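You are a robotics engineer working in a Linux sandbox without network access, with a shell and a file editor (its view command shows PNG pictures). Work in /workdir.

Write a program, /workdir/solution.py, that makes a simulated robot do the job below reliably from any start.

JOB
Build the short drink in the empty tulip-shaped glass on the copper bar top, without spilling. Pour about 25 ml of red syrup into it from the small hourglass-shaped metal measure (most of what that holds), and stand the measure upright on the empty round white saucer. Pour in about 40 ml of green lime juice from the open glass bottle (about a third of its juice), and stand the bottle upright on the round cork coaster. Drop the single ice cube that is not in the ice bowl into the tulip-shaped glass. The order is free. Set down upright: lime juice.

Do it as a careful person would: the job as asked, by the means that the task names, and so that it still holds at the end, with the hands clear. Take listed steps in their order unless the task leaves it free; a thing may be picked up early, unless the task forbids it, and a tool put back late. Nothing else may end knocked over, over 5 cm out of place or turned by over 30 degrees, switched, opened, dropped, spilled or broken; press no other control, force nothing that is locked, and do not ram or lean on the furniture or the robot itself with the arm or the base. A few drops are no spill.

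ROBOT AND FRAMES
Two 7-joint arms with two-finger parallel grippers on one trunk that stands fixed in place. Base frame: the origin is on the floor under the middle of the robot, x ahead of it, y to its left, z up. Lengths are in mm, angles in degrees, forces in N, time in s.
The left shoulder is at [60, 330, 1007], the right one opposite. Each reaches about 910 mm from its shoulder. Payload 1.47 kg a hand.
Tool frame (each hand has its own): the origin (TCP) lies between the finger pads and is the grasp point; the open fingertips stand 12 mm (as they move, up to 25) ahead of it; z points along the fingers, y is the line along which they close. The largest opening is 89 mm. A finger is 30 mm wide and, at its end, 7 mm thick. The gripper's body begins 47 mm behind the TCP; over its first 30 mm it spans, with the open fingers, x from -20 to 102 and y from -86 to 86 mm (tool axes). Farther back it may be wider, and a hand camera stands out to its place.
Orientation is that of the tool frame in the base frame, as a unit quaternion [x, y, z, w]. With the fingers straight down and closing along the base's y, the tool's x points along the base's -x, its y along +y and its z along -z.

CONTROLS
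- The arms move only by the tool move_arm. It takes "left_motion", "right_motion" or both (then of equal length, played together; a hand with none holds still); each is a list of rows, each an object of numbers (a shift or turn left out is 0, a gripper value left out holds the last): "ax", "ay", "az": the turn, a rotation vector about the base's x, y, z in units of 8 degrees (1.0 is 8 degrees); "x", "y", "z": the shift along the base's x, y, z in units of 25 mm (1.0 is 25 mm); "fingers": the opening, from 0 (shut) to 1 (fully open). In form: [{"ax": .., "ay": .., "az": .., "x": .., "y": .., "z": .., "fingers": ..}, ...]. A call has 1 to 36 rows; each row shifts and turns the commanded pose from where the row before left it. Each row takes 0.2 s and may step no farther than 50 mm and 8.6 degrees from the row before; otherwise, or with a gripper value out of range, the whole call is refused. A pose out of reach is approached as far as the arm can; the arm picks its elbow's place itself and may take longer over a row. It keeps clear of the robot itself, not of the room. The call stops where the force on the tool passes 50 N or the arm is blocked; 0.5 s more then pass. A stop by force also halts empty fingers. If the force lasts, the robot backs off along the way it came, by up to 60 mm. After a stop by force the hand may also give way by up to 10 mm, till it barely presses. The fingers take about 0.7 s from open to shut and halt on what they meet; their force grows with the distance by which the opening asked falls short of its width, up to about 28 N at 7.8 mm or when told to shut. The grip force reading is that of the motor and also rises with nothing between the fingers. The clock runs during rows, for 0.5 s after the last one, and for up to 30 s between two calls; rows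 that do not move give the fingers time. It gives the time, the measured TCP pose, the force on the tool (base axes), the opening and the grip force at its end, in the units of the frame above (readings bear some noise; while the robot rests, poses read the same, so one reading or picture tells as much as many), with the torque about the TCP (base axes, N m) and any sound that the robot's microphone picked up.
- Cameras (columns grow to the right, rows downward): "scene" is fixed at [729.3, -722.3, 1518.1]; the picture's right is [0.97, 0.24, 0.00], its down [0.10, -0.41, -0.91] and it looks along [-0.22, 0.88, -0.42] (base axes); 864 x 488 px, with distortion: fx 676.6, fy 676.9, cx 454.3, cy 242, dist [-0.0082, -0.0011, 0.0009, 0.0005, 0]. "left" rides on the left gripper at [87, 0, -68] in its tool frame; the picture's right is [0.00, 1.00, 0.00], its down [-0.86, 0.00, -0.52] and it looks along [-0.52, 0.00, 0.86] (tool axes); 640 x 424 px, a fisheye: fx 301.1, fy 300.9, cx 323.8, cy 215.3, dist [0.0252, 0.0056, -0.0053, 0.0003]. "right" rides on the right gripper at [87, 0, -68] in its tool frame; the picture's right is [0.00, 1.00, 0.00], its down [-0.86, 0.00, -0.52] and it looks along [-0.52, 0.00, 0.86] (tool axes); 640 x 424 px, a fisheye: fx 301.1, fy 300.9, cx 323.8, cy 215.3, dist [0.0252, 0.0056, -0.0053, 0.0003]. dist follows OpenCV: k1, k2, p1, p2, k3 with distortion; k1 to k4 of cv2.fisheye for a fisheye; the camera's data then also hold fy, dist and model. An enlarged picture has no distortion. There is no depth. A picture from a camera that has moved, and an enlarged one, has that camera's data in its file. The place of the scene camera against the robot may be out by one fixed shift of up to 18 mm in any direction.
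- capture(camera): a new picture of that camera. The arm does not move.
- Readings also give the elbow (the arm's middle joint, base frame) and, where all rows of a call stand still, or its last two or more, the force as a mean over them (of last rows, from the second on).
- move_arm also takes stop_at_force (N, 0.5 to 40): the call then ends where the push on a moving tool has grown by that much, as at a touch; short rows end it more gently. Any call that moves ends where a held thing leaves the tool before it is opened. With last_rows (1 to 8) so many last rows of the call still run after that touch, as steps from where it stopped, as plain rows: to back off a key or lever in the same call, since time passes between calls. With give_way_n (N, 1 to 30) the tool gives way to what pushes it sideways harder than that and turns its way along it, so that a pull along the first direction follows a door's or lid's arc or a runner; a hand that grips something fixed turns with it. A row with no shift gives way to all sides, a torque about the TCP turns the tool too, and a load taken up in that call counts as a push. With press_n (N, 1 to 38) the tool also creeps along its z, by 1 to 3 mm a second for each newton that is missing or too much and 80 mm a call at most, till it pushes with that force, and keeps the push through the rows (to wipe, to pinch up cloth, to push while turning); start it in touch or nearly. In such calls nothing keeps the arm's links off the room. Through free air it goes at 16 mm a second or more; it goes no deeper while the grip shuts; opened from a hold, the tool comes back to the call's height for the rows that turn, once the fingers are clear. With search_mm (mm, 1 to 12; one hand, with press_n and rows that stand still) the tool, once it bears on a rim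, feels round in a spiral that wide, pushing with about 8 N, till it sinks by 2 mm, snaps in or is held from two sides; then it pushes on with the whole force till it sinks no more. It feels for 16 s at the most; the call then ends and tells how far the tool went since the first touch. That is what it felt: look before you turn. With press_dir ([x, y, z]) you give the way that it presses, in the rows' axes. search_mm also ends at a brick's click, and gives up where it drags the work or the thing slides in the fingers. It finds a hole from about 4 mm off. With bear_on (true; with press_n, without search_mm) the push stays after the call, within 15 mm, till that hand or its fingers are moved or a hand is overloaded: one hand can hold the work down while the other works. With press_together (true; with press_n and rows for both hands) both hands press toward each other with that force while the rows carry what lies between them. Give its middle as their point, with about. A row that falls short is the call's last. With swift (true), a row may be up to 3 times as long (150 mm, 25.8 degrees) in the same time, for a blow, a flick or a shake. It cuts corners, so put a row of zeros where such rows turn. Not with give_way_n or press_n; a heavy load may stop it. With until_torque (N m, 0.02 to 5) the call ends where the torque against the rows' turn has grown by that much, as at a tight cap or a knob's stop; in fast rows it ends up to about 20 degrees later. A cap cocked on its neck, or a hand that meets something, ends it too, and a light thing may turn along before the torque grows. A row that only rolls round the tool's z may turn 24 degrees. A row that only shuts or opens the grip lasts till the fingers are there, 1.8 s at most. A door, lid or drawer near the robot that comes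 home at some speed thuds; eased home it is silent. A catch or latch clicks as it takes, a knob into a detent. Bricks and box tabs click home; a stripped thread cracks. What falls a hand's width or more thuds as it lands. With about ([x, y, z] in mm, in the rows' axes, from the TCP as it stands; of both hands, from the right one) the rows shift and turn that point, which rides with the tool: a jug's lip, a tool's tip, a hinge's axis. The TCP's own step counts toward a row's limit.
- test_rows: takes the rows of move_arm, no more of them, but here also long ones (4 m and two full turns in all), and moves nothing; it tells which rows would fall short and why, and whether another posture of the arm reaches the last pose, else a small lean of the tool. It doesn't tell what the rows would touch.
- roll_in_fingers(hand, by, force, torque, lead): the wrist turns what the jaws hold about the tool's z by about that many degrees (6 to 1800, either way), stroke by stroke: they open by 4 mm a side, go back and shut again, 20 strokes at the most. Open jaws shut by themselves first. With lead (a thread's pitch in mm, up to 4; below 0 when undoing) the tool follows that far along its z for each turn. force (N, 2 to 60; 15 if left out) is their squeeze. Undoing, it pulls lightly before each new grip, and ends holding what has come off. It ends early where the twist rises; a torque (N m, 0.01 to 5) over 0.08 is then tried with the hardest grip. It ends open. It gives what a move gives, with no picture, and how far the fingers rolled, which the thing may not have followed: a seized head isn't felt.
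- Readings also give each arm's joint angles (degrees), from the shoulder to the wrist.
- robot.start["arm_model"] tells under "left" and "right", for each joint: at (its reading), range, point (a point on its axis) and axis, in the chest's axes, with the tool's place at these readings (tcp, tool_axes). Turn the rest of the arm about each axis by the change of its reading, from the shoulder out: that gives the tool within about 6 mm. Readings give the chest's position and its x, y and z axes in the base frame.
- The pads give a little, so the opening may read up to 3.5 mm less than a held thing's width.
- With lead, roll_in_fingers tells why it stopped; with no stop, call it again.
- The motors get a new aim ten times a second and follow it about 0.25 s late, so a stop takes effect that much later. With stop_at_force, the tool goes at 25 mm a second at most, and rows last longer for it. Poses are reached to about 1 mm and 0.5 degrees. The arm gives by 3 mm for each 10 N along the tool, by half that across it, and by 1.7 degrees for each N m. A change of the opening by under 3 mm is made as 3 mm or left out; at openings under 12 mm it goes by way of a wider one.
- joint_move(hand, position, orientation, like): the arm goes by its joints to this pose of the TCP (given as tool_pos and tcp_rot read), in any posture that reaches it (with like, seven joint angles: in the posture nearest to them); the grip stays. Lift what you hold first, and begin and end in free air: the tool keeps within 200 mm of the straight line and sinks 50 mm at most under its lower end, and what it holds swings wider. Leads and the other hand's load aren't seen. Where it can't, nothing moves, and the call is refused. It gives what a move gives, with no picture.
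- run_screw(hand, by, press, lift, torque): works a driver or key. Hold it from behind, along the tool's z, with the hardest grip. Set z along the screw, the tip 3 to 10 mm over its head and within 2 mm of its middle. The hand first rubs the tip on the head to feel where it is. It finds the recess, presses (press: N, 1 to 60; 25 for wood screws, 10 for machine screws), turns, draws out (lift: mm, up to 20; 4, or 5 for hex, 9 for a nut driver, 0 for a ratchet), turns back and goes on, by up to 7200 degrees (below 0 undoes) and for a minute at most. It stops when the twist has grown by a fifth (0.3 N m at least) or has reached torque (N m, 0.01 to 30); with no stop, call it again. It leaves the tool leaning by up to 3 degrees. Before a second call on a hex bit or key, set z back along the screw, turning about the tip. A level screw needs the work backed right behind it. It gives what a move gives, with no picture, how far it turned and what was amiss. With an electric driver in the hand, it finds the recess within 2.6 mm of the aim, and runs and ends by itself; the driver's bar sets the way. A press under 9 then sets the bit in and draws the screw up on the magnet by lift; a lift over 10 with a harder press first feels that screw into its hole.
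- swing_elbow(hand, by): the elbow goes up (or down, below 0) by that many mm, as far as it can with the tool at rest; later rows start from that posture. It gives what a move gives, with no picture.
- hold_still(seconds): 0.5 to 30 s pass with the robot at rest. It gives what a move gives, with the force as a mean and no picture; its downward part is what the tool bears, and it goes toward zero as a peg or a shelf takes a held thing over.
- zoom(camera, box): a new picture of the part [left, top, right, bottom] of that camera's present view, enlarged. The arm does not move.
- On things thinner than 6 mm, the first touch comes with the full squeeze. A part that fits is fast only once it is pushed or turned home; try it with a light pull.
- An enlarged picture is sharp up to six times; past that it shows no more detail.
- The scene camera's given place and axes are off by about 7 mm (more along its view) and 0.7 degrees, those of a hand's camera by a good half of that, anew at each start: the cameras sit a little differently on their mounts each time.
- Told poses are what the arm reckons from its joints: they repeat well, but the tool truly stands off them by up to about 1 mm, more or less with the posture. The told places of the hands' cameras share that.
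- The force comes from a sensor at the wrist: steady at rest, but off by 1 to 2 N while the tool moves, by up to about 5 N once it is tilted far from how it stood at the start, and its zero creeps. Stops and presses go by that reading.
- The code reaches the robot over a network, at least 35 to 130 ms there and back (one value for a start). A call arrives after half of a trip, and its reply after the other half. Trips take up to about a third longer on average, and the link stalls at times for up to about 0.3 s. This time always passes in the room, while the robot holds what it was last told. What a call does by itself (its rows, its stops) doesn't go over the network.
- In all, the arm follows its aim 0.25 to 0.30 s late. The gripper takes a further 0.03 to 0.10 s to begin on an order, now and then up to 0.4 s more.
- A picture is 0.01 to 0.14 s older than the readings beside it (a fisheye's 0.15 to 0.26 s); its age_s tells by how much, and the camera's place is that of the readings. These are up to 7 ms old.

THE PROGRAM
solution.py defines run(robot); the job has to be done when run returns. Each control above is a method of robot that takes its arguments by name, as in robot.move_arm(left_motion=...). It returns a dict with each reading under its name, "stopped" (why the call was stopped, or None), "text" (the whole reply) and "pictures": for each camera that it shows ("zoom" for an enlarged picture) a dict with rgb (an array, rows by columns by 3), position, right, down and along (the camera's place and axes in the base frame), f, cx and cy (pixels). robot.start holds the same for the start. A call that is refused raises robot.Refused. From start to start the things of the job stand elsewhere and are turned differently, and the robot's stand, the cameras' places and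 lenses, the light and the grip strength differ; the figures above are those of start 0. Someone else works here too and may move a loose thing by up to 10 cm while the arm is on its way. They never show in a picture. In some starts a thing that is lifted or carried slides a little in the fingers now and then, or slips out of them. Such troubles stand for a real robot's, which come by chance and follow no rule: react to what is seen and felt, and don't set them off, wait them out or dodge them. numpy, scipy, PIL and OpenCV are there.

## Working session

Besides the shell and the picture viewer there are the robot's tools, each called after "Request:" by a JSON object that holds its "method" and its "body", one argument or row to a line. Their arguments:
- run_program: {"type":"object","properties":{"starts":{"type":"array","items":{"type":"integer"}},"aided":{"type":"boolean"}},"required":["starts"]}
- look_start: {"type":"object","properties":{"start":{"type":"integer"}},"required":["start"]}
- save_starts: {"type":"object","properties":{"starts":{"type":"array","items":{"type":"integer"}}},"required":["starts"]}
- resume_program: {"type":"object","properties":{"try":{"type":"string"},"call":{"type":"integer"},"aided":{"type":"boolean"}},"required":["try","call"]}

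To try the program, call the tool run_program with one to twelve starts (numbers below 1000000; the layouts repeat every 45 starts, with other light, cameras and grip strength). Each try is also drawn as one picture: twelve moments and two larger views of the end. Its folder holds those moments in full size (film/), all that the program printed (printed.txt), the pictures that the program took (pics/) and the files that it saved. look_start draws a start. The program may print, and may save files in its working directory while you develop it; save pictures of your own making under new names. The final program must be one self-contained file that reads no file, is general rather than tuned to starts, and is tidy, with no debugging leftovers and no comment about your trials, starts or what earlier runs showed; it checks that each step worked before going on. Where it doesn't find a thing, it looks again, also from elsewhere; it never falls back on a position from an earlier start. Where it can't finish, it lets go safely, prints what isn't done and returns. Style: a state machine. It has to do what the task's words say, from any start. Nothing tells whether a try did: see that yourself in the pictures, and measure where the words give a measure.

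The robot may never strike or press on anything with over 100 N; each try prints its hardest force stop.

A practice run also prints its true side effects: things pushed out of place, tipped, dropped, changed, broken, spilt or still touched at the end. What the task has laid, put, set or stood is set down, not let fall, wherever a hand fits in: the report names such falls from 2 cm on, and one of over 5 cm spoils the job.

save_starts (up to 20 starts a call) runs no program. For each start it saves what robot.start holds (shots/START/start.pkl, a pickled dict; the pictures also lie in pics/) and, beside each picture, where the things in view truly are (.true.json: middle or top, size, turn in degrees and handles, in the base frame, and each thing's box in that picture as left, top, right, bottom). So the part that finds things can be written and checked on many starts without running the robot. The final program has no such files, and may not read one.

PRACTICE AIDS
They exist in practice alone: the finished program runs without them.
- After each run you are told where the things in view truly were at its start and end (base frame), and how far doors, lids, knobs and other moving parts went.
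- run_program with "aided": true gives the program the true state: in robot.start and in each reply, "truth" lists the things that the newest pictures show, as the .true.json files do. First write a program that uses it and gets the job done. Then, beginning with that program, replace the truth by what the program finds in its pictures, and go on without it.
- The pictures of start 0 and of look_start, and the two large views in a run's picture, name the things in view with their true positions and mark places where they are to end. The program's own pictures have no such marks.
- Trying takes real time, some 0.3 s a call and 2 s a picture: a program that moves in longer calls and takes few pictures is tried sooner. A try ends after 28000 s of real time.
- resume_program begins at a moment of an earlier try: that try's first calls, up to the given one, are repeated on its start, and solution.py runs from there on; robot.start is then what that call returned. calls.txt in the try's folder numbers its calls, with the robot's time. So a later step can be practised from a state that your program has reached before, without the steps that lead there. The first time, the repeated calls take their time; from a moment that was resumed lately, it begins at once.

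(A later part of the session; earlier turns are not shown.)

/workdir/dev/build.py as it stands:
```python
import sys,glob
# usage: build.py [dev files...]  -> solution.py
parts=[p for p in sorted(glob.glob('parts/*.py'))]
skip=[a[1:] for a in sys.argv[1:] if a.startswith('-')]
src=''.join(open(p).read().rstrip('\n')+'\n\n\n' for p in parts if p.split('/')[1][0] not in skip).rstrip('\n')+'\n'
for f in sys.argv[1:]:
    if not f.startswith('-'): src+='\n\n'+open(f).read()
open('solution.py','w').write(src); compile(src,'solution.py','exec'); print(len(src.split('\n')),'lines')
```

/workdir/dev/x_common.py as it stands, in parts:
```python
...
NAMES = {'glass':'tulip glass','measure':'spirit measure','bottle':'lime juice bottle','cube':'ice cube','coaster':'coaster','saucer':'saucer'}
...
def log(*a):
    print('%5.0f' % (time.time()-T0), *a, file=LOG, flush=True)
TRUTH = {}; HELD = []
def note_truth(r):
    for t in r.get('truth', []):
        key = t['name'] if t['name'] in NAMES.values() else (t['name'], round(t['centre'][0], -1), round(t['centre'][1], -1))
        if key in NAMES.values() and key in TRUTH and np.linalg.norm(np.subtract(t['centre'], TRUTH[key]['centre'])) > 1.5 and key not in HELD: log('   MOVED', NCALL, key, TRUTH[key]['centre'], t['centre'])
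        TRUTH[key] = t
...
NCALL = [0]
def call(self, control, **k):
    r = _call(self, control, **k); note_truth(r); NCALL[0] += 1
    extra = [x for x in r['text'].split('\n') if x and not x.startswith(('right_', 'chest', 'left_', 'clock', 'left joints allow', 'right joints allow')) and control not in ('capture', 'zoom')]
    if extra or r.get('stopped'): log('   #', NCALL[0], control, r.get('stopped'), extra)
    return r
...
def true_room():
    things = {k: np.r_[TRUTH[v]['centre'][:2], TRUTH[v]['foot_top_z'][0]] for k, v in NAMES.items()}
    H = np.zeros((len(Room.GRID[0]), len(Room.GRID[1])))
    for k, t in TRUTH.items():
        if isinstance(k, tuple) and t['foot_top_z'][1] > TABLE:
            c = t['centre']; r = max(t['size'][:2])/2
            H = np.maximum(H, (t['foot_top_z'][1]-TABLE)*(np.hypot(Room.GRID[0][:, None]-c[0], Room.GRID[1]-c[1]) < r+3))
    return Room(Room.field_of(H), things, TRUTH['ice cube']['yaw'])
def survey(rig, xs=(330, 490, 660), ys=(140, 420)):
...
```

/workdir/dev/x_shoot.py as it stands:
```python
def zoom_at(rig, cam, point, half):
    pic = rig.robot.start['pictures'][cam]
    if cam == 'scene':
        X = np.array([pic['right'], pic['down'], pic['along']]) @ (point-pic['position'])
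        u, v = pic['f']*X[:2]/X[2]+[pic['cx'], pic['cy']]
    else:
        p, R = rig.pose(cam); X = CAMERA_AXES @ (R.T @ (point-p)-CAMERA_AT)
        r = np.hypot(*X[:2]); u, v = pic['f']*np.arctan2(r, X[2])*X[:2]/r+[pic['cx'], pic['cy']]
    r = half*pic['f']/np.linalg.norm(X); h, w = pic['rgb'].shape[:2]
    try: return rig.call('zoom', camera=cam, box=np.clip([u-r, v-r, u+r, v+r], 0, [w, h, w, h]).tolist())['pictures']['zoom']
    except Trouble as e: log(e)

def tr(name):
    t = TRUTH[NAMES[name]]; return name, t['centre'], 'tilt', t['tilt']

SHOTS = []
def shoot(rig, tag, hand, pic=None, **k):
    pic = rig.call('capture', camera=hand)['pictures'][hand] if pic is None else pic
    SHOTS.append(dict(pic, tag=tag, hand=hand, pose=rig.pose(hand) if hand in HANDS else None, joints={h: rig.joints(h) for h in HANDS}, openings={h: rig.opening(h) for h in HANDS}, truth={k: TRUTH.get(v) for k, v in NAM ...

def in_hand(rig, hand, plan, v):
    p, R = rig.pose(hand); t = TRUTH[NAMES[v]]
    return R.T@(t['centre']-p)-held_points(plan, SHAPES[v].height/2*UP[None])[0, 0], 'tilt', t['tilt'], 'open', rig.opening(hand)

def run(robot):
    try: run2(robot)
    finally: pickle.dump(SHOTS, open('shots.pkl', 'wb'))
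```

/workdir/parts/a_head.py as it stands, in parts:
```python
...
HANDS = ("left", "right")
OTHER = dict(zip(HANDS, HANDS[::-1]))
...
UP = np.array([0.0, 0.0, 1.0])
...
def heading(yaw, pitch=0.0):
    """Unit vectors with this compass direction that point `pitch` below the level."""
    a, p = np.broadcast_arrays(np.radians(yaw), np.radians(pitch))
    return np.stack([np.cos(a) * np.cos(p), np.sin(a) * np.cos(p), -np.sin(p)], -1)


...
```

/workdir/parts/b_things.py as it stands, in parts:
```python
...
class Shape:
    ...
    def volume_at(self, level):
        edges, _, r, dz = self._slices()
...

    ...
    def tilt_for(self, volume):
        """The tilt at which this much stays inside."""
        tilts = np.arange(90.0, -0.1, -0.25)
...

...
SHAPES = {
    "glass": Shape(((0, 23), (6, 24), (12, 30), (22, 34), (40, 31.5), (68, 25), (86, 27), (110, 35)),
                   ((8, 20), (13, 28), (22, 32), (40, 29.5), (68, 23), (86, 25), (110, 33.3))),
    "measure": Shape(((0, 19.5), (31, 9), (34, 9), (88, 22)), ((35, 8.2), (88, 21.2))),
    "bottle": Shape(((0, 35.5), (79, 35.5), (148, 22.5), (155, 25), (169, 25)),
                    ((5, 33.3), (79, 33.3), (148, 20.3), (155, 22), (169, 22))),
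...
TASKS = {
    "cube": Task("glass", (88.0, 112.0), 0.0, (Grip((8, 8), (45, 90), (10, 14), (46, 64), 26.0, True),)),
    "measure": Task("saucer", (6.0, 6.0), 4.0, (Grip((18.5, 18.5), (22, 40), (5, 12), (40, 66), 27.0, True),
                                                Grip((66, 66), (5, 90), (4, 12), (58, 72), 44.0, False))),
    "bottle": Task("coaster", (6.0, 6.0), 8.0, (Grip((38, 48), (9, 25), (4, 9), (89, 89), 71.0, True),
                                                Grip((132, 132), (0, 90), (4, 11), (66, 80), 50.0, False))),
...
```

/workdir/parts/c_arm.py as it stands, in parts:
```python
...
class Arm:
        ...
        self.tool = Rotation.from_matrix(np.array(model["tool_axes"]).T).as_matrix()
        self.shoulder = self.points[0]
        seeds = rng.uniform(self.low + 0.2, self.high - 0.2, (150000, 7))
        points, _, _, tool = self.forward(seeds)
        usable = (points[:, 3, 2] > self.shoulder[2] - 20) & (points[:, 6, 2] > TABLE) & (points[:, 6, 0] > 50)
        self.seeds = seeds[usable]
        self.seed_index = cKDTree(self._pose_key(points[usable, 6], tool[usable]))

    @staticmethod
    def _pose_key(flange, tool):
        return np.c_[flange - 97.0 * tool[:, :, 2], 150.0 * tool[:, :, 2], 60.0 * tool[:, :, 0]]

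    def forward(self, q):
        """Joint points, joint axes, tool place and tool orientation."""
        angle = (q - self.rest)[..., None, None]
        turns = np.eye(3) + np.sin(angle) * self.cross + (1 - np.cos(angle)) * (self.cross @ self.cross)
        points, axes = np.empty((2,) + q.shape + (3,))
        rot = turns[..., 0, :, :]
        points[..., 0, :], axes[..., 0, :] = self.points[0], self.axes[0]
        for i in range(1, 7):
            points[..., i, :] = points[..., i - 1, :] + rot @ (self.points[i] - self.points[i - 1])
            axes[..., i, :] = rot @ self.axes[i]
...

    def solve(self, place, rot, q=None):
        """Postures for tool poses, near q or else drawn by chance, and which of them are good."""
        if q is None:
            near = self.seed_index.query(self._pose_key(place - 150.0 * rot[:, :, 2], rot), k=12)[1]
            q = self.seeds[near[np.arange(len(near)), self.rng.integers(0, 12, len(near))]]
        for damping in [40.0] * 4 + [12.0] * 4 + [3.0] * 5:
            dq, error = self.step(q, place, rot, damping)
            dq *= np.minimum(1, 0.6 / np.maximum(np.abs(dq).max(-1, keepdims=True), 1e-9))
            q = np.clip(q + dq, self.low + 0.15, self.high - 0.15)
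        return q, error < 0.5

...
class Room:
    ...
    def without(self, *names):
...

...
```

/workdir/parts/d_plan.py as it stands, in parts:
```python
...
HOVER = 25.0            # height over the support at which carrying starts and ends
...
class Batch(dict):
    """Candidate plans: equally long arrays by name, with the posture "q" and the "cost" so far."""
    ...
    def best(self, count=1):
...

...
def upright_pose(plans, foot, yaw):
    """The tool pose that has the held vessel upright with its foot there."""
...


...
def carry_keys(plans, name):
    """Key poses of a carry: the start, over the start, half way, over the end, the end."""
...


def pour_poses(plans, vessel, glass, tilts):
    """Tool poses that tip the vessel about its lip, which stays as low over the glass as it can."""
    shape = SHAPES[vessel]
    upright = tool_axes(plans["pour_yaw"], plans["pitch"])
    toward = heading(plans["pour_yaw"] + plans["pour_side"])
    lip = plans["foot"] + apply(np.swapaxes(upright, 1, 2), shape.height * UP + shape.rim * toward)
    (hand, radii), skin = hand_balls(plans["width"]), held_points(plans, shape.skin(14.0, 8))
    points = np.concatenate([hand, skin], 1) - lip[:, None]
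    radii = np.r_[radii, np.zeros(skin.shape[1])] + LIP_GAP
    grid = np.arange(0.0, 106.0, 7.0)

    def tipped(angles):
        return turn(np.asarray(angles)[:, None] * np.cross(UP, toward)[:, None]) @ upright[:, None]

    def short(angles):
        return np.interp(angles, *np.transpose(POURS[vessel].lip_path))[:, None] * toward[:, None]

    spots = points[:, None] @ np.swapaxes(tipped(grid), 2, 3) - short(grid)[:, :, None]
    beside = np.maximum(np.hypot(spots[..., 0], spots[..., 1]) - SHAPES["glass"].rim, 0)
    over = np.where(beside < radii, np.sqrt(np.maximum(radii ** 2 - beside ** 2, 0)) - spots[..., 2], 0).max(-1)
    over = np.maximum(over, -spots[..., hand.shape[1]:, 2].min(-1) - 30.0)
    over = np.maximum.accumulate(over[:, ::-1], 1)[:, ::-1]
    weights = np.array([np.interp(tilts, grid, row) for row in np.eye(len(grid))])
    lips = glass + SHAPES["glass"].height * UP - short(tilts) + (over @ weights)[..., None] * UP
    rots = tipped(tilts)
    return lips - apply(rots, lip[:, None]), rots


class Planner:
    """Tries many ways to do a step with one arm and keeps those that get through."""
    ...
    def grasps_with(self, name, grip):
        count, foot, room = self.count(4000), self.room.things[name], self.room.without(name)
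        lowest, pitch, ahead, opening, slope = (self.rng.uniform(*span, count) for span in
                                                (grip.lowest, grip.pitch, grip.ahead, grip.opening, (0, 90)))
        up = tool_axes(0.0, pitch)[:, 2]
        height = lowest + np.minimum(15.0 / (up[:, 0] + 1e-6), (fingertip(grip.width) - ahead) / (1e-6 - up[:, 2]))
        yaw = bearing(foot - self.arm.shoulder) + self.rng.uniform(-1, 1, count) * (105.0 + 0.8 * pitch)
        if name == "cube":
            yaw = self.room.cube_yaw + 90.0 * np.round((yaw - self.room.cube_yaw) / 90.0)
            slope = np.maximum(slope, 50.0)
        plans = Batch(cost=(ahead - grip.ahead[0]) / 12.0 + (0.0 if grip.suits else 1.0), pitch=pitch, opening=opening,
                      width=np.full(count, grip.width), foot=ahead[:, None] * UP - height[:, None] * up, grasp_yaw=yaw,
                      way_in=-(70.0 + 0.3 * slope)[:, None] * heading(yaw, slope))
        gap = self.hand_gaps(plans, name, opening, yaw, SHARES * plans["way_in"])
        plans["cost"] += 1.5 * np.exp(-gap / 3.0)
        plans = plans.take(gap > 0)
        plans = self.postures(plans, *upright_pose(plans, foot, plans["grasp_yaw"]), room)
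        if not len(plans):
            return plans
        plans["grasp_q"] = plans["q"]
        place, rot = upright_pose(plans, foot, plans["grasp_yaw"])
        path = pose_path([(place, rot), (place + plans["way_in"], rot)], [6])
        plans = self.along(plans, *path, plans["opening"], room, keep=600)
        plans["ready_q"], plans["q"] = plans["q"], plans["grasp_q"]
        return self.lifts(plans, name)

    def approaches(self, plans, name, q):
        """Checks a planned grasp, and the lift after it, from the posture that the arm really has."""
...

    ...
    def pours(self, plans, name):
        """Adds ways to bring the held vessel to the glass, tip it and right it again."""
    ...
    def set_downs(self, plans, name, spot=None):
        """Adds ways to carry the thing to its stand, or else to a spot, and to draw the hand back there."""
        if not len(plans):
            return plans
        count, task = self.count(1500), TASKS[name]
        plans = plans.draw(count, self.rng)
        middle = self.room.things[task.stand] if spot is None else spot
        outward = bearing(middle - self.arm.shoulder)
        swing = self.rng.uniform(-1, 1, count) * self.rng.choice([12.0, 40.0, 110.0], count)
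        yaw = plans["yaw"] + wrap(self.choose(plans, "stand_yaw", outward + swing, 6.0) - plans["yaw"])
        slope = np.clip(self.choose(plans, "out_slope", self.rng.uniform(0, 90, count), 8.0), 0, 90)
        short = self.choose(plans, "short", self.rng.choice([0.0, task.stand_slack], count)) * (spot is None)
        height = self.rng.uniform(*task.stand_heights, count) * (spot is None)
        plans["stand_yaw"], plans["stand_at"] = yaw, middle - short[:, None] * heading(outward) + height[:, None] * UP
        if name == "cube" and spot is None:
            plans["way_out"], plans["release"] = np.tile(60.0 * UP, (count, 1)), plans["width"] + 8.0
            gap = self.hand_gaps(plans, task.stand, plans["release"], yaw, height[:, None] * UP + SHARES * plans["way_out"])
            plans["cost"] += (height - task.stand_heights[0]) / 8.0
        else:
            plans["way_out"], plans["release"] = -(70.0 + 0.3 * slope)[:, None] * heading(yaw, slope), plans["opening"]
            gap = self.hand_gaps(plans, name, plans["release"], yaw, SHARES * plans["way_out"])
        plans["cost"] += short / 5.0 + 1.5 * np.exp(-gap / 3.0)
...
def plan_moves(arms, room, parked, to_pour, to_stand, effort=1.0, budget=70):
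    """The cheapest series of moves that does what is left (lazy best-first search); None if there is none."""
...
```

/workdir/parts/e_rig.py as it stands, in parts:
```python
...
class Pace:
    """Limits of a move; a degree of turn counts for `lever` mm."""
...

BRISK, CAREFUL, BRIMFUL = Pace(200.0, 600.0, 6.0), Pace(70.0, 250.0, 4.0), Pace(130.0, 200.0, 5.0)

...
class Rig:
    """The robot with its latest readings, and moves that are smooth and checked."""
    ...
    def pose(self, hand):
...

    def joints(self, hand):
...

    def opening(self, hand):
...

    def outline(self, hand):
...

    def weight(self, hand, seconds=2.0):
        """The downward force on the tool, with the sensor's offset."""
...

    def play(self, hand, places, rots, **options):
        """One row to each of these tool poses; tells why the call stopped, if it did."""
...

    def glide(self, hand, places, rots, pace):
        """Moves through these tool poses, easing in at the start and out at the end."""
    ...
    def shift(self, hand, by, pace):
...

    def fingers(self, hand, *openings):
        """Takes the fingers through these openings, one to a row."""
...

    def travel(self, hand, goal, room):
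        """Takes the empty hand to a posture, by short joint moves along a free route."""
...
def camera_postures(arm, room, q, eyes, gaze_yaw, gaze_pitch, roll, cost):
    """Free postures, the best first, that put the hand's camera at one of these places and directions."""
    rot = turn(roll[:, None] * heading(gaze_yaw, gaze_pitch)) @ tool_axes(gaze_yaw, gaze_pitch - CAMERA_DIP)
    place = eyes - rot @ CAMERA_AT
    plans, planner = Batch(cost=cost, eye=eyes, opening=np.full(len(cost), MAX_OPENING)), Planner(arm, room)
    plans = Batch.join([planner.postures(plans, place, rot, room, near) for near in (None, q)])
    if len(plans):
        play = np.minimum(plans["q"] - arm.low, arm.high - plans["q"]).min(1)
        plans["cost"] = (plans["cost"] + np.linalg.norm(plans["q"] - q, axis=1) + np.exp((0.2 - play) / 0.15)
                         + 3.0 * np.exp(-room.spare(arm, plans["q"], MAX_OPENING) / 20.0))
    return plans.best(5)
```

View /workdir/view/a.png

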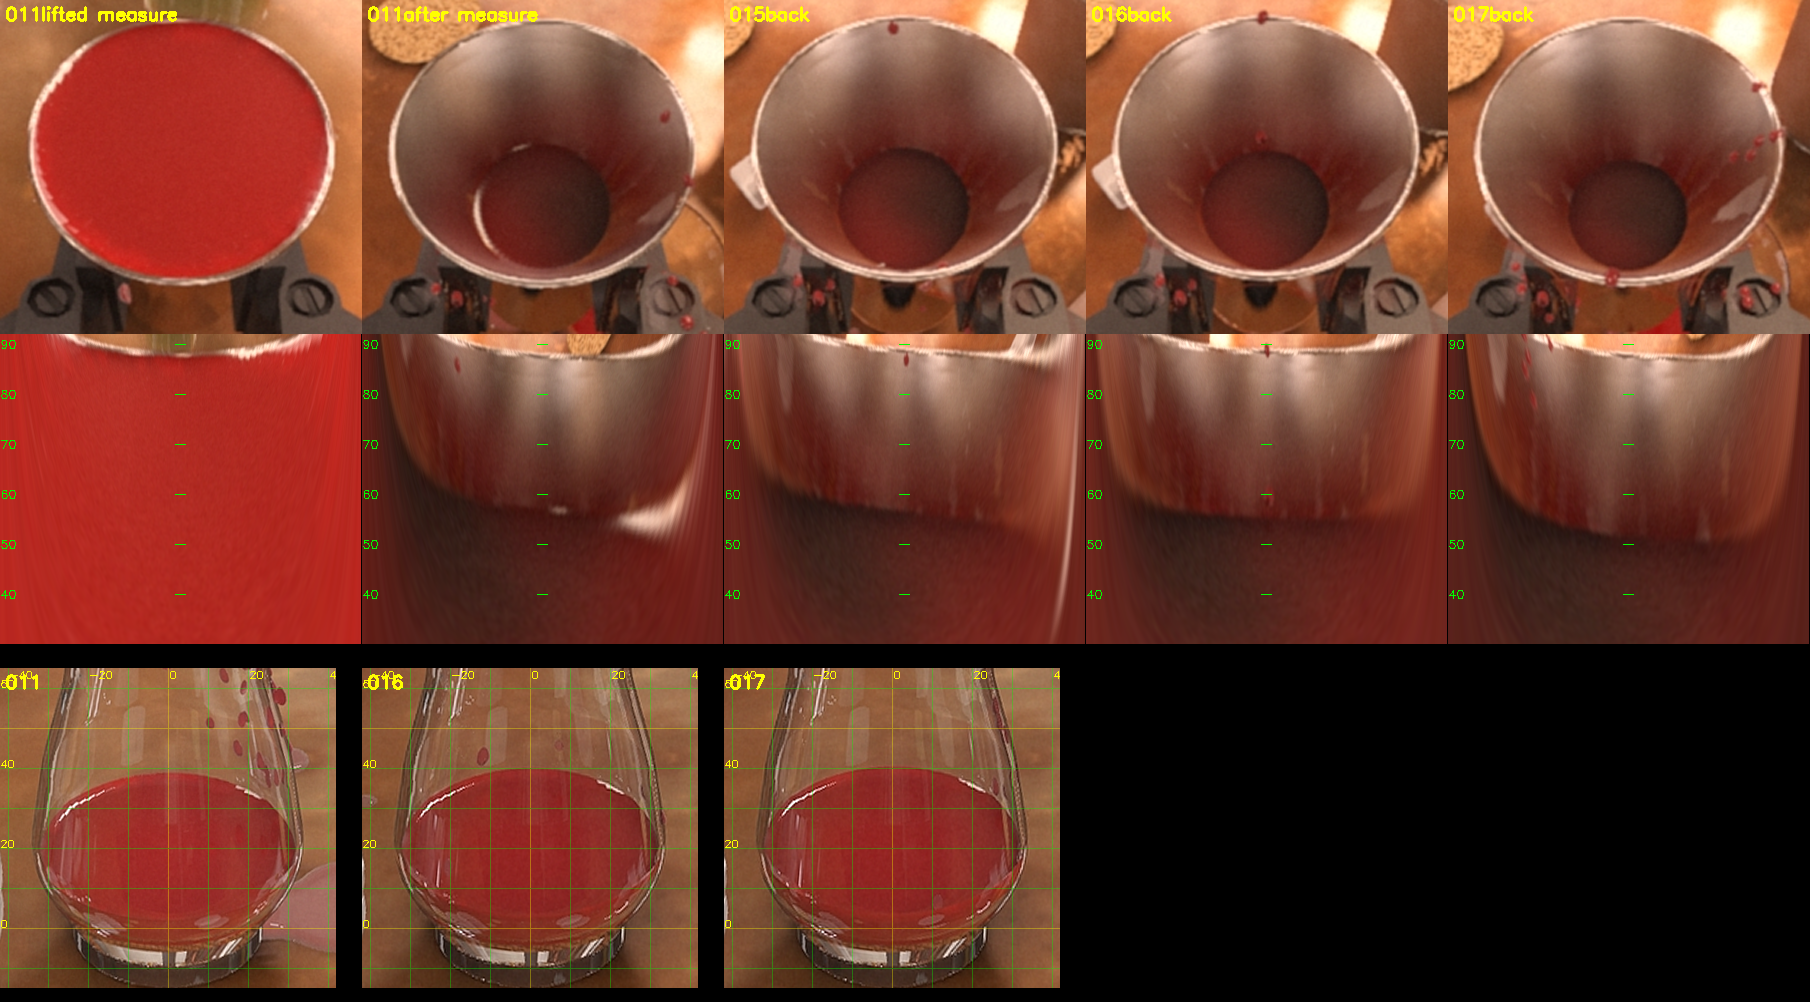

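```bash
cd /workdir; python3 - <<'E'
p='parts/d_plan.py'; s=open(p).read()
s=s.replace('''        plans["ready_q"], plans["q"] = plans["q"], plans["grasp_q"]
''','''        plans["ready_q"], plans["q"] = plans["q"], plans["grasp_q"]
        plans["cost"] += self.arm.cramp(plans["ready_q"])
''')
open(p,'w').write(s)
p='parts/c_arm.py'; s=open(p).read()
s=s.replace('''    def solve(self, place''','''    @staticmethod
    def cramp(q):
        """A cost for postures that are folded so far that joint moves are loath to take them."""
        return np.maximum(np.degrees(q[..., 3]) - 150.0, 0) / 4.0 + np.maximum(-np.degrees(q[..., 1]) - 78.0, 0) / 4.0

    def solve(self, place''')
open(p,'w').write(s)
p='parts/e_rig.py'; s=open(p).read()
s=s.replace('''np.exp((0.2 - play) / 0.15)
''','''np.exp((0.2 - play) / 0.15)
                         + arm.cramp(plans["q"])
''')
s=s.replace("BRISK, CAREFUL, BRIMFUL = Pace(200.0, 600.0, 6.0), Pace(70.0, 250.0, 4.0), Pace(130.0, 200.0, 5.0)","BRISK, CAREFUL, BRIMFUL = Pace(200.0, 600.0, 6.0), Pace(70.0, 250.0, 4.0), Pace(130.0, 150.0, 5.0)")
open(p,'w').write(s)
E
cat > dev/x_pour.py <<'E'
POURING = False
_js2 = Rig.joint_step
WATCH = [None]
def joint_step(self, hand, q):
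    ok = _js2(self, hand, q)
    if WATCH[0]:
        p = self.pose(hand)[0]; d = np.linalg.norm(p-TRUTH[NAMES[WATCH[0]]]['centre'])
        if d < 400: shoot(self, 'way '+WATCH[0], hand); log('  way', NCALL, 'd %.0f' % np.linalg.norm(p-TRUTH[NAMES[WATCH[0]]]['centre']))
    return ok
Rig.joint_step = joint_step
def juice_level(pic, foot, yaw):
    z = np.arange(5, 60, 0.1); P = foot+z[:, None, None]*UP+33.3*heading(yaw+np.linspace(-50, 50, 101))
    X = (P-pic['position'])@np.array([pic['right'], pic['down'], pic['along']]).T
    uv = (pic['f']*X[..., :2]/X[..., 2:]+[pic['cx'], pic['cy']]).astype(np.float32)
    I = cv2.remap(pic['rgb'], uv[..., 0], uv[..., 1], cv2.INTER_LINEAR, borderMode=cv2.BORDER_REPLICATE).astype(float)
    g = ndimage.gaussian_filter1d(np.median(np.log(I[..., 0]+5)-np.log(I[..., 1]+5), 1), 5, order=1)
    return z[np.argmax(g)]
def run2(robot):
    rig = Rig(robot); note_truth(robot.start); shoot(rig, 'start', 'scene', robot.start['pictures']['scene'])
    views = survey(rig); pickle.dump((views, TRUTH, robot.start), open('survey.pkl', 'wb'))
    room = true_room(); log({k: v[:2].tolist() for k, v in room.things.items()})
    parked = {h: rig.outline(h) for h in HANDS}; park_q = {h: rig.joints(h) for h in HANDS}
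    to_pour, to_stand = {'measure', 'bottle'}, set(TASKS); moves = []
    for attempt in range(12):
        if not to_stand: break
        room = replace(true_room(), field=room.field)
        if 'cube' not in to_stand: room = room.without('cube')
        moves = moves or plan_moves(rig.arms, room, parked, to_pour, to_stand)
        m = moves.pop(0)
        hand, plan, v = m.hand, m.plan, m.name; other = OTHER[hand]; arm = rig.arms[hand]
        room = replace(room, other=rig.outline(other))
        log('MOVE', NCALL, v, hand, m.pours, m.spot, {k: np.round(plan[k][0], 1).tolist() for k in ('cost', 'pitch', 'opening', 'foot', 'grasp_yaw', 'way_in', 'pour_yaw', 'pour_side', 'stand_yaw') if k in plan})
        rig.fingers(hand, plan['opening'][0], plan['opening'][0])
        WATCH[0] = v; rig.travel(hand, plan['ready_q'][0], room); WATCH[0] = None
        shoot(rig, 'ready '+v, hand); shoot(rig, 'ready '+v, other)
        def moved(): return np.linalg.norm(true_room().things[v]-room.things[v]) > 5
        def back(): rig.travel(hand, park_q[hand], replace(true_room(), field=room.field, other=room.other)); moves.clear()
        if moved(): back(); continue
        planner = Planner(arm, room, 0.3, plan)
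        plan = planner.approaches(plan, v, rig.joints(hand)); log('approach cost', plan['cost'])
        if not len(plan): back(); continue
        foot = room.things[v]; place, rot = upright_pose(plan, foot, plan['grasp_yaw'])
        rig.glide(hand, place+plan['way_in']*0.5, rot, CAREFUL); shoot(rig, 'half '+v, hand)
        if moved(): rig.glide(hand, place+plan['way_in'], rot, CAREFUL); back(); continue
        rig.glide(hand, place, rot, CAREFUL); shoot(rig, 'at '+v, hand)
        if moved(): rig.glide(hand, place+plan['way_in'], rot, CAREFUL); back(); continue
        w0 = rig.weight(hand, 0.5); HELD[:] = [NAMES[v]]
        w = plan['width'][0]
        rig.fingers(hand, *np.arange(min(w+9, plan['opening'][0]), w-9, -3.2), 0, 0)
        shoot(rig, 'closed '+v, hand, foot=plan['foot'][0], pitch=plan['pitch'][0]); log('closed', NCALL, rig.state[hand+'_gripper_force'], in_hand(rig, hand, plan, v))
        if v == 'bottle': shoot(rig, 'z closed '+v, hand, zoom_at(rig, hand, foot+30*UP, 52))
        rig.shift(hand, HOVER*UP, BRIMFUL)
        w1 = rig.weight(hand, 0.5); shoot(rig, 'lifted '+v, hand); log('lifted', NCALL, 'weight %.3f' % (w1-w0), in_hand(rig, hand, plan, v))
        def carry(name):
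            keys = carry_keys(plan, name)
            for ks in (keys[1:2], keys[2:4], keys[4:]):
                rig.glide(hand, np.concatenate([k[0] for k in ks]), np.concatenate([k[1] for k in ks]), BRIMFUL)
                shoot(rig, 'carry %s %s' % (name, v), hand); ih = in_hand(rig, hand, plan, v)
                if np.abs(ih[0]).max() > 1.5 or ih[2] > 1: log('  carried', NCALL, ih)
        def now(): return Batch(plan, q=rig.joints(hand)[None], cost=np.zeros(1), at=at[None], yaw=yaw)
        at, yaw = foot+HOVER*UP, plan['grasp_yaw']
        if m.pours:
            glass = room.things['glass']
            plan = planner.set_downs(planner.pours(now(), v), v, m.spot).best(); log('replanned', plan['cost'], plan['pour_side'])
            carry('pour'); at, yaw = plan['pour_feet'][0, -1], plan['pour_yaw']
            log('at pour', NCALL, plan['pour_yaw'])
            shoot(rig, 'prepour zoom '+v, other, zoom_at(rig, other, glass+70*UP, 120))
            def poses(tilts):
                p, r = pour_poses(plan, v, glass, tilts); return p[0], r[0]
            if v == 'measure' and POURING:
                t = 54.; log(rig.play(hand, *poses(t*np.array([0.13, 0.42, 0.74, 1])), swift=True)); rig.weight(hand, 1.5)
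                shoot(rig, 'tilt '+v, hand); rig.glide(hand, *poses(np.linspace(t, 0, 12)[1:]), BRISK)
            if v == 'bottle':
                def level():
                    p, R = rig.pose(hand); f = p+R@plan['foot'][0]
                    shoot(rig, 'z level', hand, zoom_at(rig, hand, f+30*UP, 52)); return SHAPES[v].volume_at(juice_level(SHOTS[-1], f, yaw[0]))
                v0 = level(); t = SHAPES[v].tilt_for(v0-40); log('juice', v0, t)
                if POURING:
                    rig.glide(hand, *poses(np.linspace(0, 72, 13)[1:]), BRIMFUL); rig.glide(hand, *poses(np.linspace(72, t, 5)[1:]), Pace(40., 100., 4.)); rig.weight(hand, 2.)
                    rig.glide(hand, *poses(np.linspace(t, 0, 13)[1:]), BRISK); rig.weight(hand, 1.); log('juice', level())
            if POURING: shoot(rig, 'after '+v, 'scene', zoom_at(rig, 'scene', glass+55*UP, 70)); shoot(rig, 'after '+v, hand)
            planner.hint = plan; to_pour.discard(v)
        plan = planner.set_downs(now(), v, m.spot).best(); log('replanned', plan['cost'])
        carry('stand')
        place, rot = upright_pose(plan, plan['stand_at'], plan['stand_yaw'])
        if v == 'cube' and m.spot is None: rig.glide(hand, place, rot, CAREFUL); shoot(rig, 'drop', hand)
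        else:
            rig.glide(hand, place+5*UP, rot, CAREFUL)
            st = rig.play(hand, place+np.arange(4, -7, -1.)[:, None]*UP, np.tile(rot, (11, 1, 1)), stop_at_force=3.0)
            log('down', NCALL, bool(st), rig.pose(hand)[0]-place, rig.state[hand+'_wrist_force'])
        w = rig.opening(hand)
        rig.fingers(hand, w+3, w+7, plan['release'][0], plan['release'][0]); shoot(rig, 'released '+v, hand)
        rig.shift(hand, plan['way_out'][0], CAREFUL); shoot(rig, 'left '+v, hand)
        log('left', NCALL, tr(v), plan['stand_at']); HELD[:] = []
        room.things[v] = plan['stand_at'][0]
        if m.spot is None: to_stand.discard(v)
        rig.travel(hand, park_q[hand], room); rig.fingers(hand, 89, 89); shoot(rig, 'parked '+v, hand)
    shoot(rig, 'end', 'scene', zoom_at(rig, 'scene', room.things['glass']+55*UP, 70))
E
sed -i "s/    if extra or r.get('stopped'): log('   #', NCALL\[0\], control, r.get('stopped'), extra)/    extra = [x[:150] for x in extra if 'as much as was asked' not in x]\n    if extra: log('   #', NCALL[0], control, extra)/" dev/x_common.py
sed -i "s/    try: run2(robot)/    try: run2(robot)\n    except Exception: import traceback; log(traceback.format_exc()[-600:])/" dev/x_shoot.py
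python3 dev/build.py dev/x_common.py dev/x_shoot.py dev/x_pour.py
```

```text
1111 lines
```

Request:
{"method": "run_program", "body": {
  "starts": [2,3,4,5],
  "aided": true
}}

```text
start 2: the program ran to its end; ended at 233 s after 171 calls; force stops 0; side effects: none; picture: runs/019_start2/film.png
truly, at the start (base frame, mm): spirit measure middle [569.0, 267.0, 984.0], turned 53.0 degrees; tulip glass middle [529.0, 145.0, 995.0], turned 66.0 degrees; saucer middle [885.0, 213.0, 950.0], turned 43.0 degrees; lime juice bottle middle [439.0, -7.0, 1025.0], turned 179.0 degrees; coaster middle [689.0, 171.0, 943.0], turned 77.0 degrees; ice cube middle [430.0, 207.0, 952.0], turned -46.0 degrees; mint sprig middle [438.0, 390.0, 1106.0], turned 64.0 degrees; bottle cap middle [406.0, 516.0, 1106.0], turned 100.0 degrees; long mocktail middle [438.0, 390.0, 1018.0], turned 90.0 degrees; nozzle cap middle [489.0, 486.0, 1113.0], turned 90.0 degrees; nozzle cap middle [525.0, -288.0, 1113.0], turned 90.0 degrees; juice cup middle [472.0, -182.0, 975.0], turned 90.0 degrees; glass bottle middle [406.0, 516.0, 1025.0], turned 100.0 degrees; tea syrup bottle middle [489.0, 486.0, 1021.0], turned 90.0 degrees; hibiscus syrup bottle middle [525.0, -288.0, 1021.0], turned 90.0 degrees; tin lid middle [666.0, -156.0, 1085.0], turned 118.0 degrees
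truly, at the end (base frame, mm): spirit measure middle [885.0, 213.0, 990.0], turned 53.0 degrees; tulip glass middle [530.0, 146.0, 995.0], turned 66.0 degrees; saucer middle [885.0, 213.0, 950.0], turned 43.0 degrees; lime juice bottle middle [690.0, 172.0, 1030.0], turned -132.0 degrees; coaster middle [689.0, 171.0, 943.0], turned 77.0 degrees; ice cube middle [526.0, 143.0, 966.0], turned 165.0 degrees; bottle cap middle [406.0, 516.0, 1106.0], turned 100.0 degrees; mint sprig middle [438.0, 390.0, 1106.0], turned 64.0 degrees; nozzle cap middle [489.0, 486.0, 1113.0], turned 90.0 degrees; glass bottle middle [406.0, 516.0, 1025.0], turned 100.0 degrees; shaker top middle [450.0, -535.0, 1004.0], turned 90.0 degrees; tea syrup bottle middle [489.0, 486.0, 1021.0], turned 90.0 degrees; tea carafe middle [460.0, -660.0, 1065.0], turned 90.0 degrees; nozzle cap middle [525.0, -288.0, 1113.0], turned 90.0 degrees; long mocktail middle [438.0, 390.0, 1018.0], turned 90.0 degrees; tin lid middle [627.0, 485.0, 1085.0], turned 59.0 degrees

start 3: the program ran to its end; ended at 181 s after 122 calls; force stops 0; side effects: juice cup is still touched; jigger is still touched; picture: runs/019_start3/film.png
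truly, at the start (base frame, mm): spirit measure middle [659.0, 311.0, 984.0], turned -21.0 degrees; tulip glass middle [485.0, -100.0, 995.0], turned 145.0 degrees; saucer middle [894.0, 10.0, 950.0], turned 170.0 degrees; lime juice bottle middle [540.0, 119.0, 1025.0], turned 155.0 degrees; coaster middle [673.0, 89.0, 943.0], turned -97.0 degrees; ice cube middle [383.0, 162.0, 952.0], turned 114.0 degrees; bottle cap middle [406.0, 466.0, 1106.0], turned 100.0 degrees; nozzle cap middle [489.0, 436.0, 1113.0], turned 90.0 degrees; nozzle cap middle [525.0, -338.0, 1113.0], turned 90.0 degrees; juice cup middle [472.0, -232.0, 975.0], turned 90.0 degrees; mint sprig middle [438.0, 340.0, 1106.0], turned 64.0 degrees; glass bottle middle [406.0, 466.0, 1025.0], turned 100.0 degrees; hibiscus syrup bottle middle [525.0, -338.0, 1021.0], turned 90.0 degrees; cocktail strainer middle [418.0, -321.0, 947.0], turned 90.0 degrees; tea syrup bottle middle [489.0, 436.0, 1021.0], turned 90.0 degrees; tin lid middle [666.0, -206.0, 1085.0], turned 118.0 degrees
truly, at the end (base frame, mm): spirit measure middle [895.0, 5.0, 1031.0], turned -47.0 degrees; tulip glass middle [485.0, -100.0, 995.0], turned 145.0 degrees; saucer middle [894.0, 10.0, 950.0], turned 170.0 degrees; lime juice bottle middle [672.0, 88.0, 1030.0], turned 125.0 degrees; coaster middle [673.0, 89.0, 943.0], turned -97.0 degrees; ice cube middle [383.0, 162.0, 952.0], turned 114.0 degrees; bottle cap middle [850.0, -200.0, 946.0], turned 90.0 degrees; bottle cap middle [406.0, 466.0, 1106.0], turned 100.0 degrees; tea tin middle [666.0, -206.0, 1015.0], turned 118.0 degrees; tin lid middle [666.0, -206.0, 1085.0], turned 118.0 degrees; nozzle cap middle [489.0, 436.0, 1113.0], turned 90.0 degrees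; mint sprig middle [438.0, 340.0, 1106.0], turned 64.0 degrees; glass bottle middle [406.0, 466.0, 1025.0], turned 100.0 degrees; tea syrup bottle middle [489.0, 436.0, 1021.0], turned 90.0 degrees; tin lid middle [627.0, 435.0, 1085.0], turned 59.0 degrees; long mocktail middle [438.0, 340.0, 1018.0], turned 90.0 degrees

start 4: the program ran to its end; ended at 143 s after 90 calls; force stops 0; side effects: something was spilt; picture: runs/019_start4/film.png
truly, at the start (base frame, mm): spirit measure middle [535.0, -32.0, 984.0], turned 73.0 degrees; tulip glass middle [428.0, -81.0, 995.0], turned 111.0 degrees; saucer middle [774.0, 237.0, 950.0], turned -13.0 degrees; lime juice bottle middle [410.0, 155.0, 1025.0], turned -137.0 degrees; coaster middle [771.0, 3.0, 943.0], turned -80.0 degrees; ice cube middle [510.0, 246.0, 952.0], turned -166.0 degrees; nozzle cap middle [525.0, -288.0, 1113.0], turned 90.0 degrees; juice cup middle [472.0, -182.0, 975.0], turned 90.0 degrees; mint sprig middle [438.0, 390.0, 1106.0], turned 64.0 degrees; hibiscus syrup bottle middle [525.0, -288.0, 1021.0], turned 90.0 degrees; cocktail strainer middle [418.0, -271.0, 947.0], turned 90.0 degrees; tin lid middle [666.0, -156.0, 1085.0], turned 118.0 degrees; bottle cap middle [406.0, 516.0, 1106.0], turned 100.0 degrees; long mocktail middle [438.0, 390.0, 1018.0], turned 90.0 degrees; nozzle cap middle [489.0, 486.0, 1113.0], turned 90.0 degrees; tea tin middle [666.0, -156.0, 1015.0], turned 118.0 degrees
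truly, at the end (base frame, mm): spirit measure middle [767.0, 234.0, 990.0], turned -138.0 degrees; tulip glass middle [428.0, -81.0, 995.0], turned 111.0 degrees; saucer middle [774.0, 237.0, 950.0], turned -13.0 degrees; lime juice bottle middle [410.0, 155.0, 1025.0], turned -137.0 degrees; coaster middle [771.0, 3.0, 943.0], turned -80.0 degrees; ice cube middle [510.0, 246.0, 952.0], turned -166.0 degrees; mint sprig middle [438.0, 390.0, 1106.0], turned 64.0 degrees; bottle cap middle [406.0, 516.0, 1106.0], turned 100.0 degrees; nozzle cap middle [489.0, 486.0, 1113.0], turned 90.0 degrees; long mocktail middle [438.0, 390.0, 1018.0], turned 90.0 degrees; tea syrup bottle middle [489.0, 486.0, 1021.0], turned 90.0 degrees; glass bottle middle [406.0, 516.0, 1025.0], turned 100.0 degrees; tin lid middle [627.0, 485.0, 1085.0], turned 59.0 degrees; tea tin middle [627.0, 485.0, 1015.0], turned 59.0 degrees; shaker top middle [450.0, -535.0, 1004.0], turned 90.0 degrees; tea carafe middle [460.0, -660.0, 1065.0], turned 90.0 degrees

start 5: the program ran to its end; ended at 227 s after 166 calls; force stops 0; side effects: something was spilt; picture: runs/019_start5/film.png
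truly, at the start (base frame, mm): spirit measure middle [620.0, -82.0, 984.0], turned -73.0 degrees; tulip glass middle [391.0, -484.0, 995.0], turned 21.0 degrees; saucer middle [874.0, -120.0, 950.0], turned -37.0 degrees; lime juice bottle middle [455.0, -184.0, 1025.0], turned 141.0 degrees; coaster middle [679.0, -237.0, 943.0], turned 176.0 degrees; ice cube middle [527.0, -478.0, 952.0], turned -72.0 degrees; mint sprig middle [438.0, -10.0, 1106.0], turned 64.0 degrees; bottle cap middle [406.0, 116.0, 1106.0], turned 100.0 degrees; nozzle cap middle [489.0, 86.0, 1113.0], turned 90.0 degrees; long mocktail middle [438.0, -10.0, 1018.0], turned 90.0 degrees; glass bottle middle [406.0, 116.0, 1025.0], turned 100.0 degrees; tea syrup bottle middle [489.0, 86.0, 1021.0], turned 90.0 degrees; tin lid middle [627.0, 85.0, 1085.0], turned 59.0 degrees; tea tin middle [627.0, 85.0, 1015.0], turned 59.0 degrees; lime middle [495.0, 241.0, 968.0], turned 93.0 degrees; garnish plate middle [531.0, 243.0, 951.0], turned 92.0 degrees
truly, at the end (base frame, mm): spirit measure middle [871.0, -123.0, 990.0], turned -114.0 degrees; tulip glass middle [391.0, -484.0, 995.0], turned 21.0 degrees; saucer middle [874.0, -120.0, 950.0], turned -37.0 degrees; lime juice bottle middle [680.0, -234.0, 1030.0], turned 75.0 degrees; coaster middle [677.0, -240.0, 943.0], turned 176.0 degrees; ice cube middle [390.0, -482.0, 965.0], turned -82.0 degrees; nozzle cap middle [525.0, -688.0, 1113.0], turned 90.0 degrees; juice cup middle [472.0, -582.0, 975.0], turned 90.0 degrees; tin lid middle [666.0, -556.0, 1085.0], turned 118.0 degrees; hibiscus syrup bottle middle [525.0, -688.0, 1021.0], turned 90.0 degrees
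```

```bash
cd /workdir; for s in 2 3 4 5; do echo "=== $s"; grep -v '  way\|replanned\|approach cost\|at pour' runs/019_start$s/log.txt | cut -c1-230; done; cat runs/019_start4/printed.txt | tail -5 | cut -c1-300
```

```text
=== 2
   13    step [7] right [-23.  -57.  -12.9 129.5  17.4  63.5 -36.5] got [-52.1 -53.4  -2.1 127.4  39.2  74.4 -54.3] off 122 122
   55 {'glass': [529.0, 145.0], 'measure': [569.0, 267.0], 'bottle': [439.0, -7.0], 'cube': [430.0, 207.0], 'coaster': [689.0, 171.0], 'saucer': [885.0, 213.0]}
   99 MOVE [42] measure left True None {'cost': 7.7, 'pitch': 31.0, 'opening': 63.9, 'foot': [-30.9, 0.0, 24.7], 'grasp_yaw': 3.7, 'way_in': [-21.2, -1.4, 90.6], 'pour_yaw': -40.7, 'pour_side': 0.0, 'stand_yaw': -0.5}
  133 closed [59] 27.8 (array([ 0.4, -0.9,  0.1]), 'tilt', 0, 'open', 28.3)
  139 lifted [62] weight 1.120 (array([ 0.1, -0.6,  0.2]), 'tilt', 0, 'open', 28.3)
  209 down [77] True [[ 0.  -0.3  0. ]] [1.0, -0.1, 1.0]
  216 left [81] ('measure', [885.0, 213.0, 990.0], 'tilt', 0) [[885. 213. 946.]]
  224 MOVE [86] bottle left True None {'cost': 5.4, 'pitch': 15.4, 'opening': 89.0, 'foot': [-58.9, 0.0, 20.8], 'grasp_yaw': 19.5, 'way_in': [-2.2, -0.8, 96.6], 'pour_yaw': 41.8, 'pour_side': -90.0, 'stand_yaw': 64.8}
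  249 closed [103] 27.6 (array([ 0.8, -0. ,  0.2]), 'tilt', 0, 'open', 69.6)
  254 lifted [107] weight 3.230 (array([0.1, 0.2, 0.2]), 'tilt', 0, 'open', 69.6)
  270 juice 116.3549346331483 86.70152989560262
  289 down [123] True [[ 1.   0.2 -0.5]] [0.2, -0.1, -1.1]
  294 left [127] ('bottle', [690.0, 172.0, 1030.0], 'tilt', 0) [[689. 171. 946.]]
  301 MOVE [133] cube right False None {'cost': 3.2, 'pitch': 52.3, 'opening': 63.6, 'foot': [-15.4, 0.0, 31.2], 'grasp_yaw': 44.0, 'way_in': [-29.8, -28.8, 78.4], 'stand_yaw': 36.5}
  309    step [139] right [ 85.4  -0.4 -27.  110.6 -18.2  29.2  19.7] got [ 67.1  -0.4  -8.8 110.8 -18.3  28.9  19.9] off 1 19
  311    step [141] right [ 90.8   1.6 -33.4 116.7 -17.1  26.1  26.6] got [ 65.9   1.3  -8.5 116.7 -18.6  26.2  27.7] off 3 26
  326 closed [151] 27.6 (array([ 0.4, -0.1,  0. ]), 'tilt', 0, 'open', 25.9)
  330 lifted [154] weight 0.520 (array([-0.7,  0.4,  0.1]), 'tilt', 0, 'open', 25.9)
  351 left [166] ('cube', [526.0, 143.0, 966.0], 'tilt', 90) [[ 529.   145.  1035.5]]
=== 3
   52 {'glass': [485.0, -100.0], 'measure': [659.0, 311.0], 'bottle': [540.0, 119.0], 'cube': [383.0, 162.0], 'coaster': [673.0, 89.0], 'saucer': [894.0, 10.0]}
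  109 MOVE [40] bottle left True None {'cost': 3.6, 'pitch': 11.9, 'opening': 89.0, 'foot': [-60.4, 0.0, 20.4], 'grasp_yaw': 37.1, 'way_in': [-45.8, -34.7, 61.3], 'pour_yaw': 12.2, 'pour_side': -90.0, 'stand_yaw': 12.7}
  145 closed [59] 26.7 (array([0.9, 0.3, 0. ]), 'tilt', 0, 'open', 70.7)
  151 lifted [63] weight 3.150 (array([ 0.1,  0.1, -0.5]), 'tilt', 0, 'open', 70.7)
  166 juice 122.62555985289882 86.21051308655676
  171   carried [73] (array([-2. ,  0.4, -0.9]), 'tilt', 0, 'open', 70.1)
  176   carried [75] (array([-2.5, -0.3, -0.4]), 'tilt', 0, 'open', 70.1)
  182   carried [77] (array([-2.7, -0.3, -0. ]), 'tilt', 0, 'open', 69.8)
  185 down [79] True [[-0.1 -0.6  2.4]] [2.9, 0.2, -3.4]
  191 left [83] ('bottle', [672.0, 88.0, 1030.0], 'tilt', 0) [[673.  89. 946.]]
  199 MOVE [90] measure right True None {'cost': 16.4, 'pitch': 25.4, 'opening': 43.7, 'foot': [-31.7, 0.0, 24.9], 'grasp_yaw': 35.8, 'way_in': [-58.4, -42.1, 16.2], 'pour_yaw': 19.7, 'pour_side': -25.0, 'stand_yaw': 5.5}
  219 closed [107] 27.2 (array([ 0.7, -0.3, -0.2]), 'tilt', 0, 'open', 27.9)
  223 lifted [110] weight 0.950 (array([0.6, 0.2, 0. ]), 'tilt', 0, 'open', 27.9)
  249   carried [114] (array([-1.4, -0.2,  0.2]), 'tilt', 3, 'open', 26.0)
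  255   carried [116] (array([-1.8, -0.3,  0.1]), 'tilt', 2, 'open', 26.0)
  265   carried [119] (array([-1.8, -0.2,  0.3]), 'tilt', 3, 'open', 26.0)
  277   carried [121] (array([-2. , -0.2,  0.2]), 'tilt', 3, 'open', 26.0)
  284    # 122 move_arm ['the right forearm leant on something, up to 32 N', 'hardest press of base, trunk or arm so far: 32 N']
  284   File "solution.py", line 1007, in run
    try: run2(robot)
         ~~~~^^^^^^^
  File "solution.py", line 1096, in run2
    carry('stand')
    ~~~~~^^^^^^^^^
  File "solution.py", line 1069, in carry
    rig.glide(hand, np.concatenate([k[0] for k in ks]), np.concatenate([k[1] for k in ks]), BRIMFUL)
    ~~~~~~~~~^^^^^^^^^^^^^^^^^^^^^^^^^^^^^^^^^^^^^^^^^^^^^^^^^^^^^^^^^^^^^^^^^^^^^^^^^^^^^^^^^^^^^^^
  File "solution.py", line 859, in glide
    raise Trouble(f"the {hand} arm did not get through: {stopped or 'out of reach'}")
<run_path>.Trouble: the right arm did not get through: out of reach

=== 4
   56 {'glass': [428.0, -81.0], 'measure': [535.0, -32.0], 'bottle': [410.0, 155.0], 'cube': [510.0, 246.0], 'coaster': [771.0, 3.0], 'saucer': [774.0, 237.0]}
   98 MOVE [41] measure left True None {'cost': 4.5, 'pitch': 39.8, 'opening': 62.3, 'foot': [-29.2, 0.0, 30.6], 'grasp_yaw': -128.6, 'way_in': [17.0, 21.3, 87.7], 'pour_yaw': -73.3, 'pour_side': 0.0, 'stand_yaw': 11.0}
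  131 closed [56] 23.4 (array([-0.1,  1.7,  0.3]), 'tilt', 0, 'open', 28.9)
  139 lifted [59] weight 0.940 (array([-1. ,  1.3,  0.4]), 'tilt', 1, 'open', 28.1)
  148   carried [61] (array([-1.6,  0.4,  0.2]), 'tilt', 1, 'open', 28.1)
  172   carried [68] (array([-1. ,  0.7,  0.4]), 'tilt', 3, 'open', 27.3)
  202   carried [71] (array([-1.6,  0.4, -0.5]), 'tilt', 10, 'open', 26.8)
  212   carried [73] (array([-1.7,  1.2, -0.6]), 'tilt', 10, 'open', 26.8)
  218 down [75] True [[ 0.2 -0.   3.6]] [0.0, -0.3, 0.9]
  230 left [79] ('measure', [767.0, 234.0, 990.0], 'tilt', 0) [[774. 237. 946.]]
  238 MOVE [84] bottle left True None {'cost': 3.6, 'pitch': 15.9, 'opening': 89.0, 'foot': [-53.0, 0.0, 20.3], 'grasp_yaw': 28.0, 'way_in': [-19.7, -10.5, 90.1], 'pour_yaw': -10.6, 'pour_side': -90.0, 'stand_yaw': -17.6}
  246 ce.tolist(), like=np.degrees(q).tolist(),
              ~~~~~~~~~^^^^^^^^^^^^^^^^^^^^^^^^^^^^^^^^^^^^^^^^^^^^^^^^^^^^^^^^^^^^^^^^^^^^^^^^^^^^^^^
                        orientation=Rotation.from_matrix(rot).as_quat().tolist())["stopped"]
                        ^^^^^^^^^^^^^^^^^^^^^^^^^^^^^^^^^^^^^^^^^^^^^^^^^^^^^^^^^
  File "solution.py", line 926, in call
    r = _call(self, control, **k); note_truth(r); NCALL[0] += 1
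  File "solution.py", line 813, in call
    raise Trouble(f"{control} was refused: {refusal}")
<run_path>.Trouble: joint_move was refused: it found no way there; nothing moved

=== 5
    7    step [3] right [-19.9 -58.8 -15.3 130.4  13.9  63.7 -36. ] got [-52.7 -53.7  -3.3 128.1  38.8  75.2 -56.3] off 140 140
   56 {'glass': [391.0, -484.0], 'measure': [620.0, -82.0], 'bottle': [455.0, -184.0], 'cube': [527.0, -478.0], 'coaster': [679.0, -237.0], 'saucer': [874.0, -120.0]}
   93 MOVE [42] measure right True None {'cost': 4.7, 'pitch': 26.7, 'opening': 60.2, 'foot': [-31.5, 0.0, 26.4], 'grasp_yaw': 84.9, 'way_in': [-4.6, -50.9, 69.2], 'pour_yaw': 29.1, 'pour_side': 0.0, 'stand_yaw': 54.0}
  122 closed [57] 27.2 (array([0.4, 0.1, 0.8]), 'tilt', 0, 'open', 28.0)
  127 lifted [60] weight 0.930 (array([ 0.4, -0.5,  0.4]), 'tilt', 0, 'open', 28.0)
  192   carried [72] (array([-2.9, -0. ,  1.7]), 'tilt', 6, 'open', 26.0)
  201   carried [74] (array([-2.3, -0.8,  1. ]), 'tilt', 6, 'open', 26.0)
  208 down [76] True [[0.  0.8 3.9]] [0.1, -0.1, 0.7]
  218 left [80] ('measure', [871.0, -123.0, 990.0], 'tilt', 0) [[ 874. -120.  946.]]
  225 MOVE [85] bottle right True None {'cost': 3.6, 'pitch': 12.2, 'opening': 89.0, 'foot': [-55.5, 0.0, 16.6], 'grasp_yaw': 126.6, 'way_in': [6.6, -8.9, 94.4], 'pour_yaw': 49.2, 'pour_side': -90.0, 'stand_yaw': 50.0}
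  250 closed [101] 27.9 (array([0.7, 0.1, 0.7]), 'tilt', 0, 'open', 68.3)
  256 lifted [105] weight 3.490 (array([ 0.5, -0.5,  1.2]), 'tilt', 0, 'open', 68.3)
  274   carried [109] (array([-5.8, -0.2, -0.8]), 'tilt', 4, 'open', 68.3)
  279   carried [111] (array([-5.8, -0.7, -0.4]), 'tilt', 4, 'open', 68.3)
  282 juice 107.99410100681432 87.37252489482766
  288   carried [115] (array([-5.5,  0.3, -0.9]), 'tilt', 5, 'open', 68.3)
  294   carried [117] (array([-8.4, -0.2, -1.2]), 'tilt', 7, 'open', 68.3)
  299   carried [119] (array([-8.4,  0.3, -1.7]), 'tilt', 7, 'open', 68.3)
  303    MOVED [120] coaster [679.0, -237.0, 943.0] [677.0, -240.0, 943.0]
  303 down [121] True [[0.2 2.  8.3]] [-0.1, -0.3, -3.1]
  310 left [125] ('bottle', [680.0, -234.0, 1030.0], 'tilt', 0) [[ 679. -237.  946.]]
  316 MOVE [129] cube right False None {'cost': 3.9, 'pitch': 49.1, 'opening': 63.7, 'foot': [-17.5, 0.0, 30.9], 'grasp_yaw': -72.0, 'way_in': [-16.9, 52.0, 65.1], 'stand_yaw': -78.5}
  340 closed [145] 27.5 (array([ 0.7, -0.4,  0.4]), 'tilt', 0, 'open', 26.0)
  344 lifted [148] weight 0.450 (array([0. , 0.4, 0.6]), 'tilt', 0, 'open', 26.0)
  367 left [160] ('cube', [390.0, -482.0, 965.0], 'tilt', 0) [[ 391.  -484.  1038.7]]
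```

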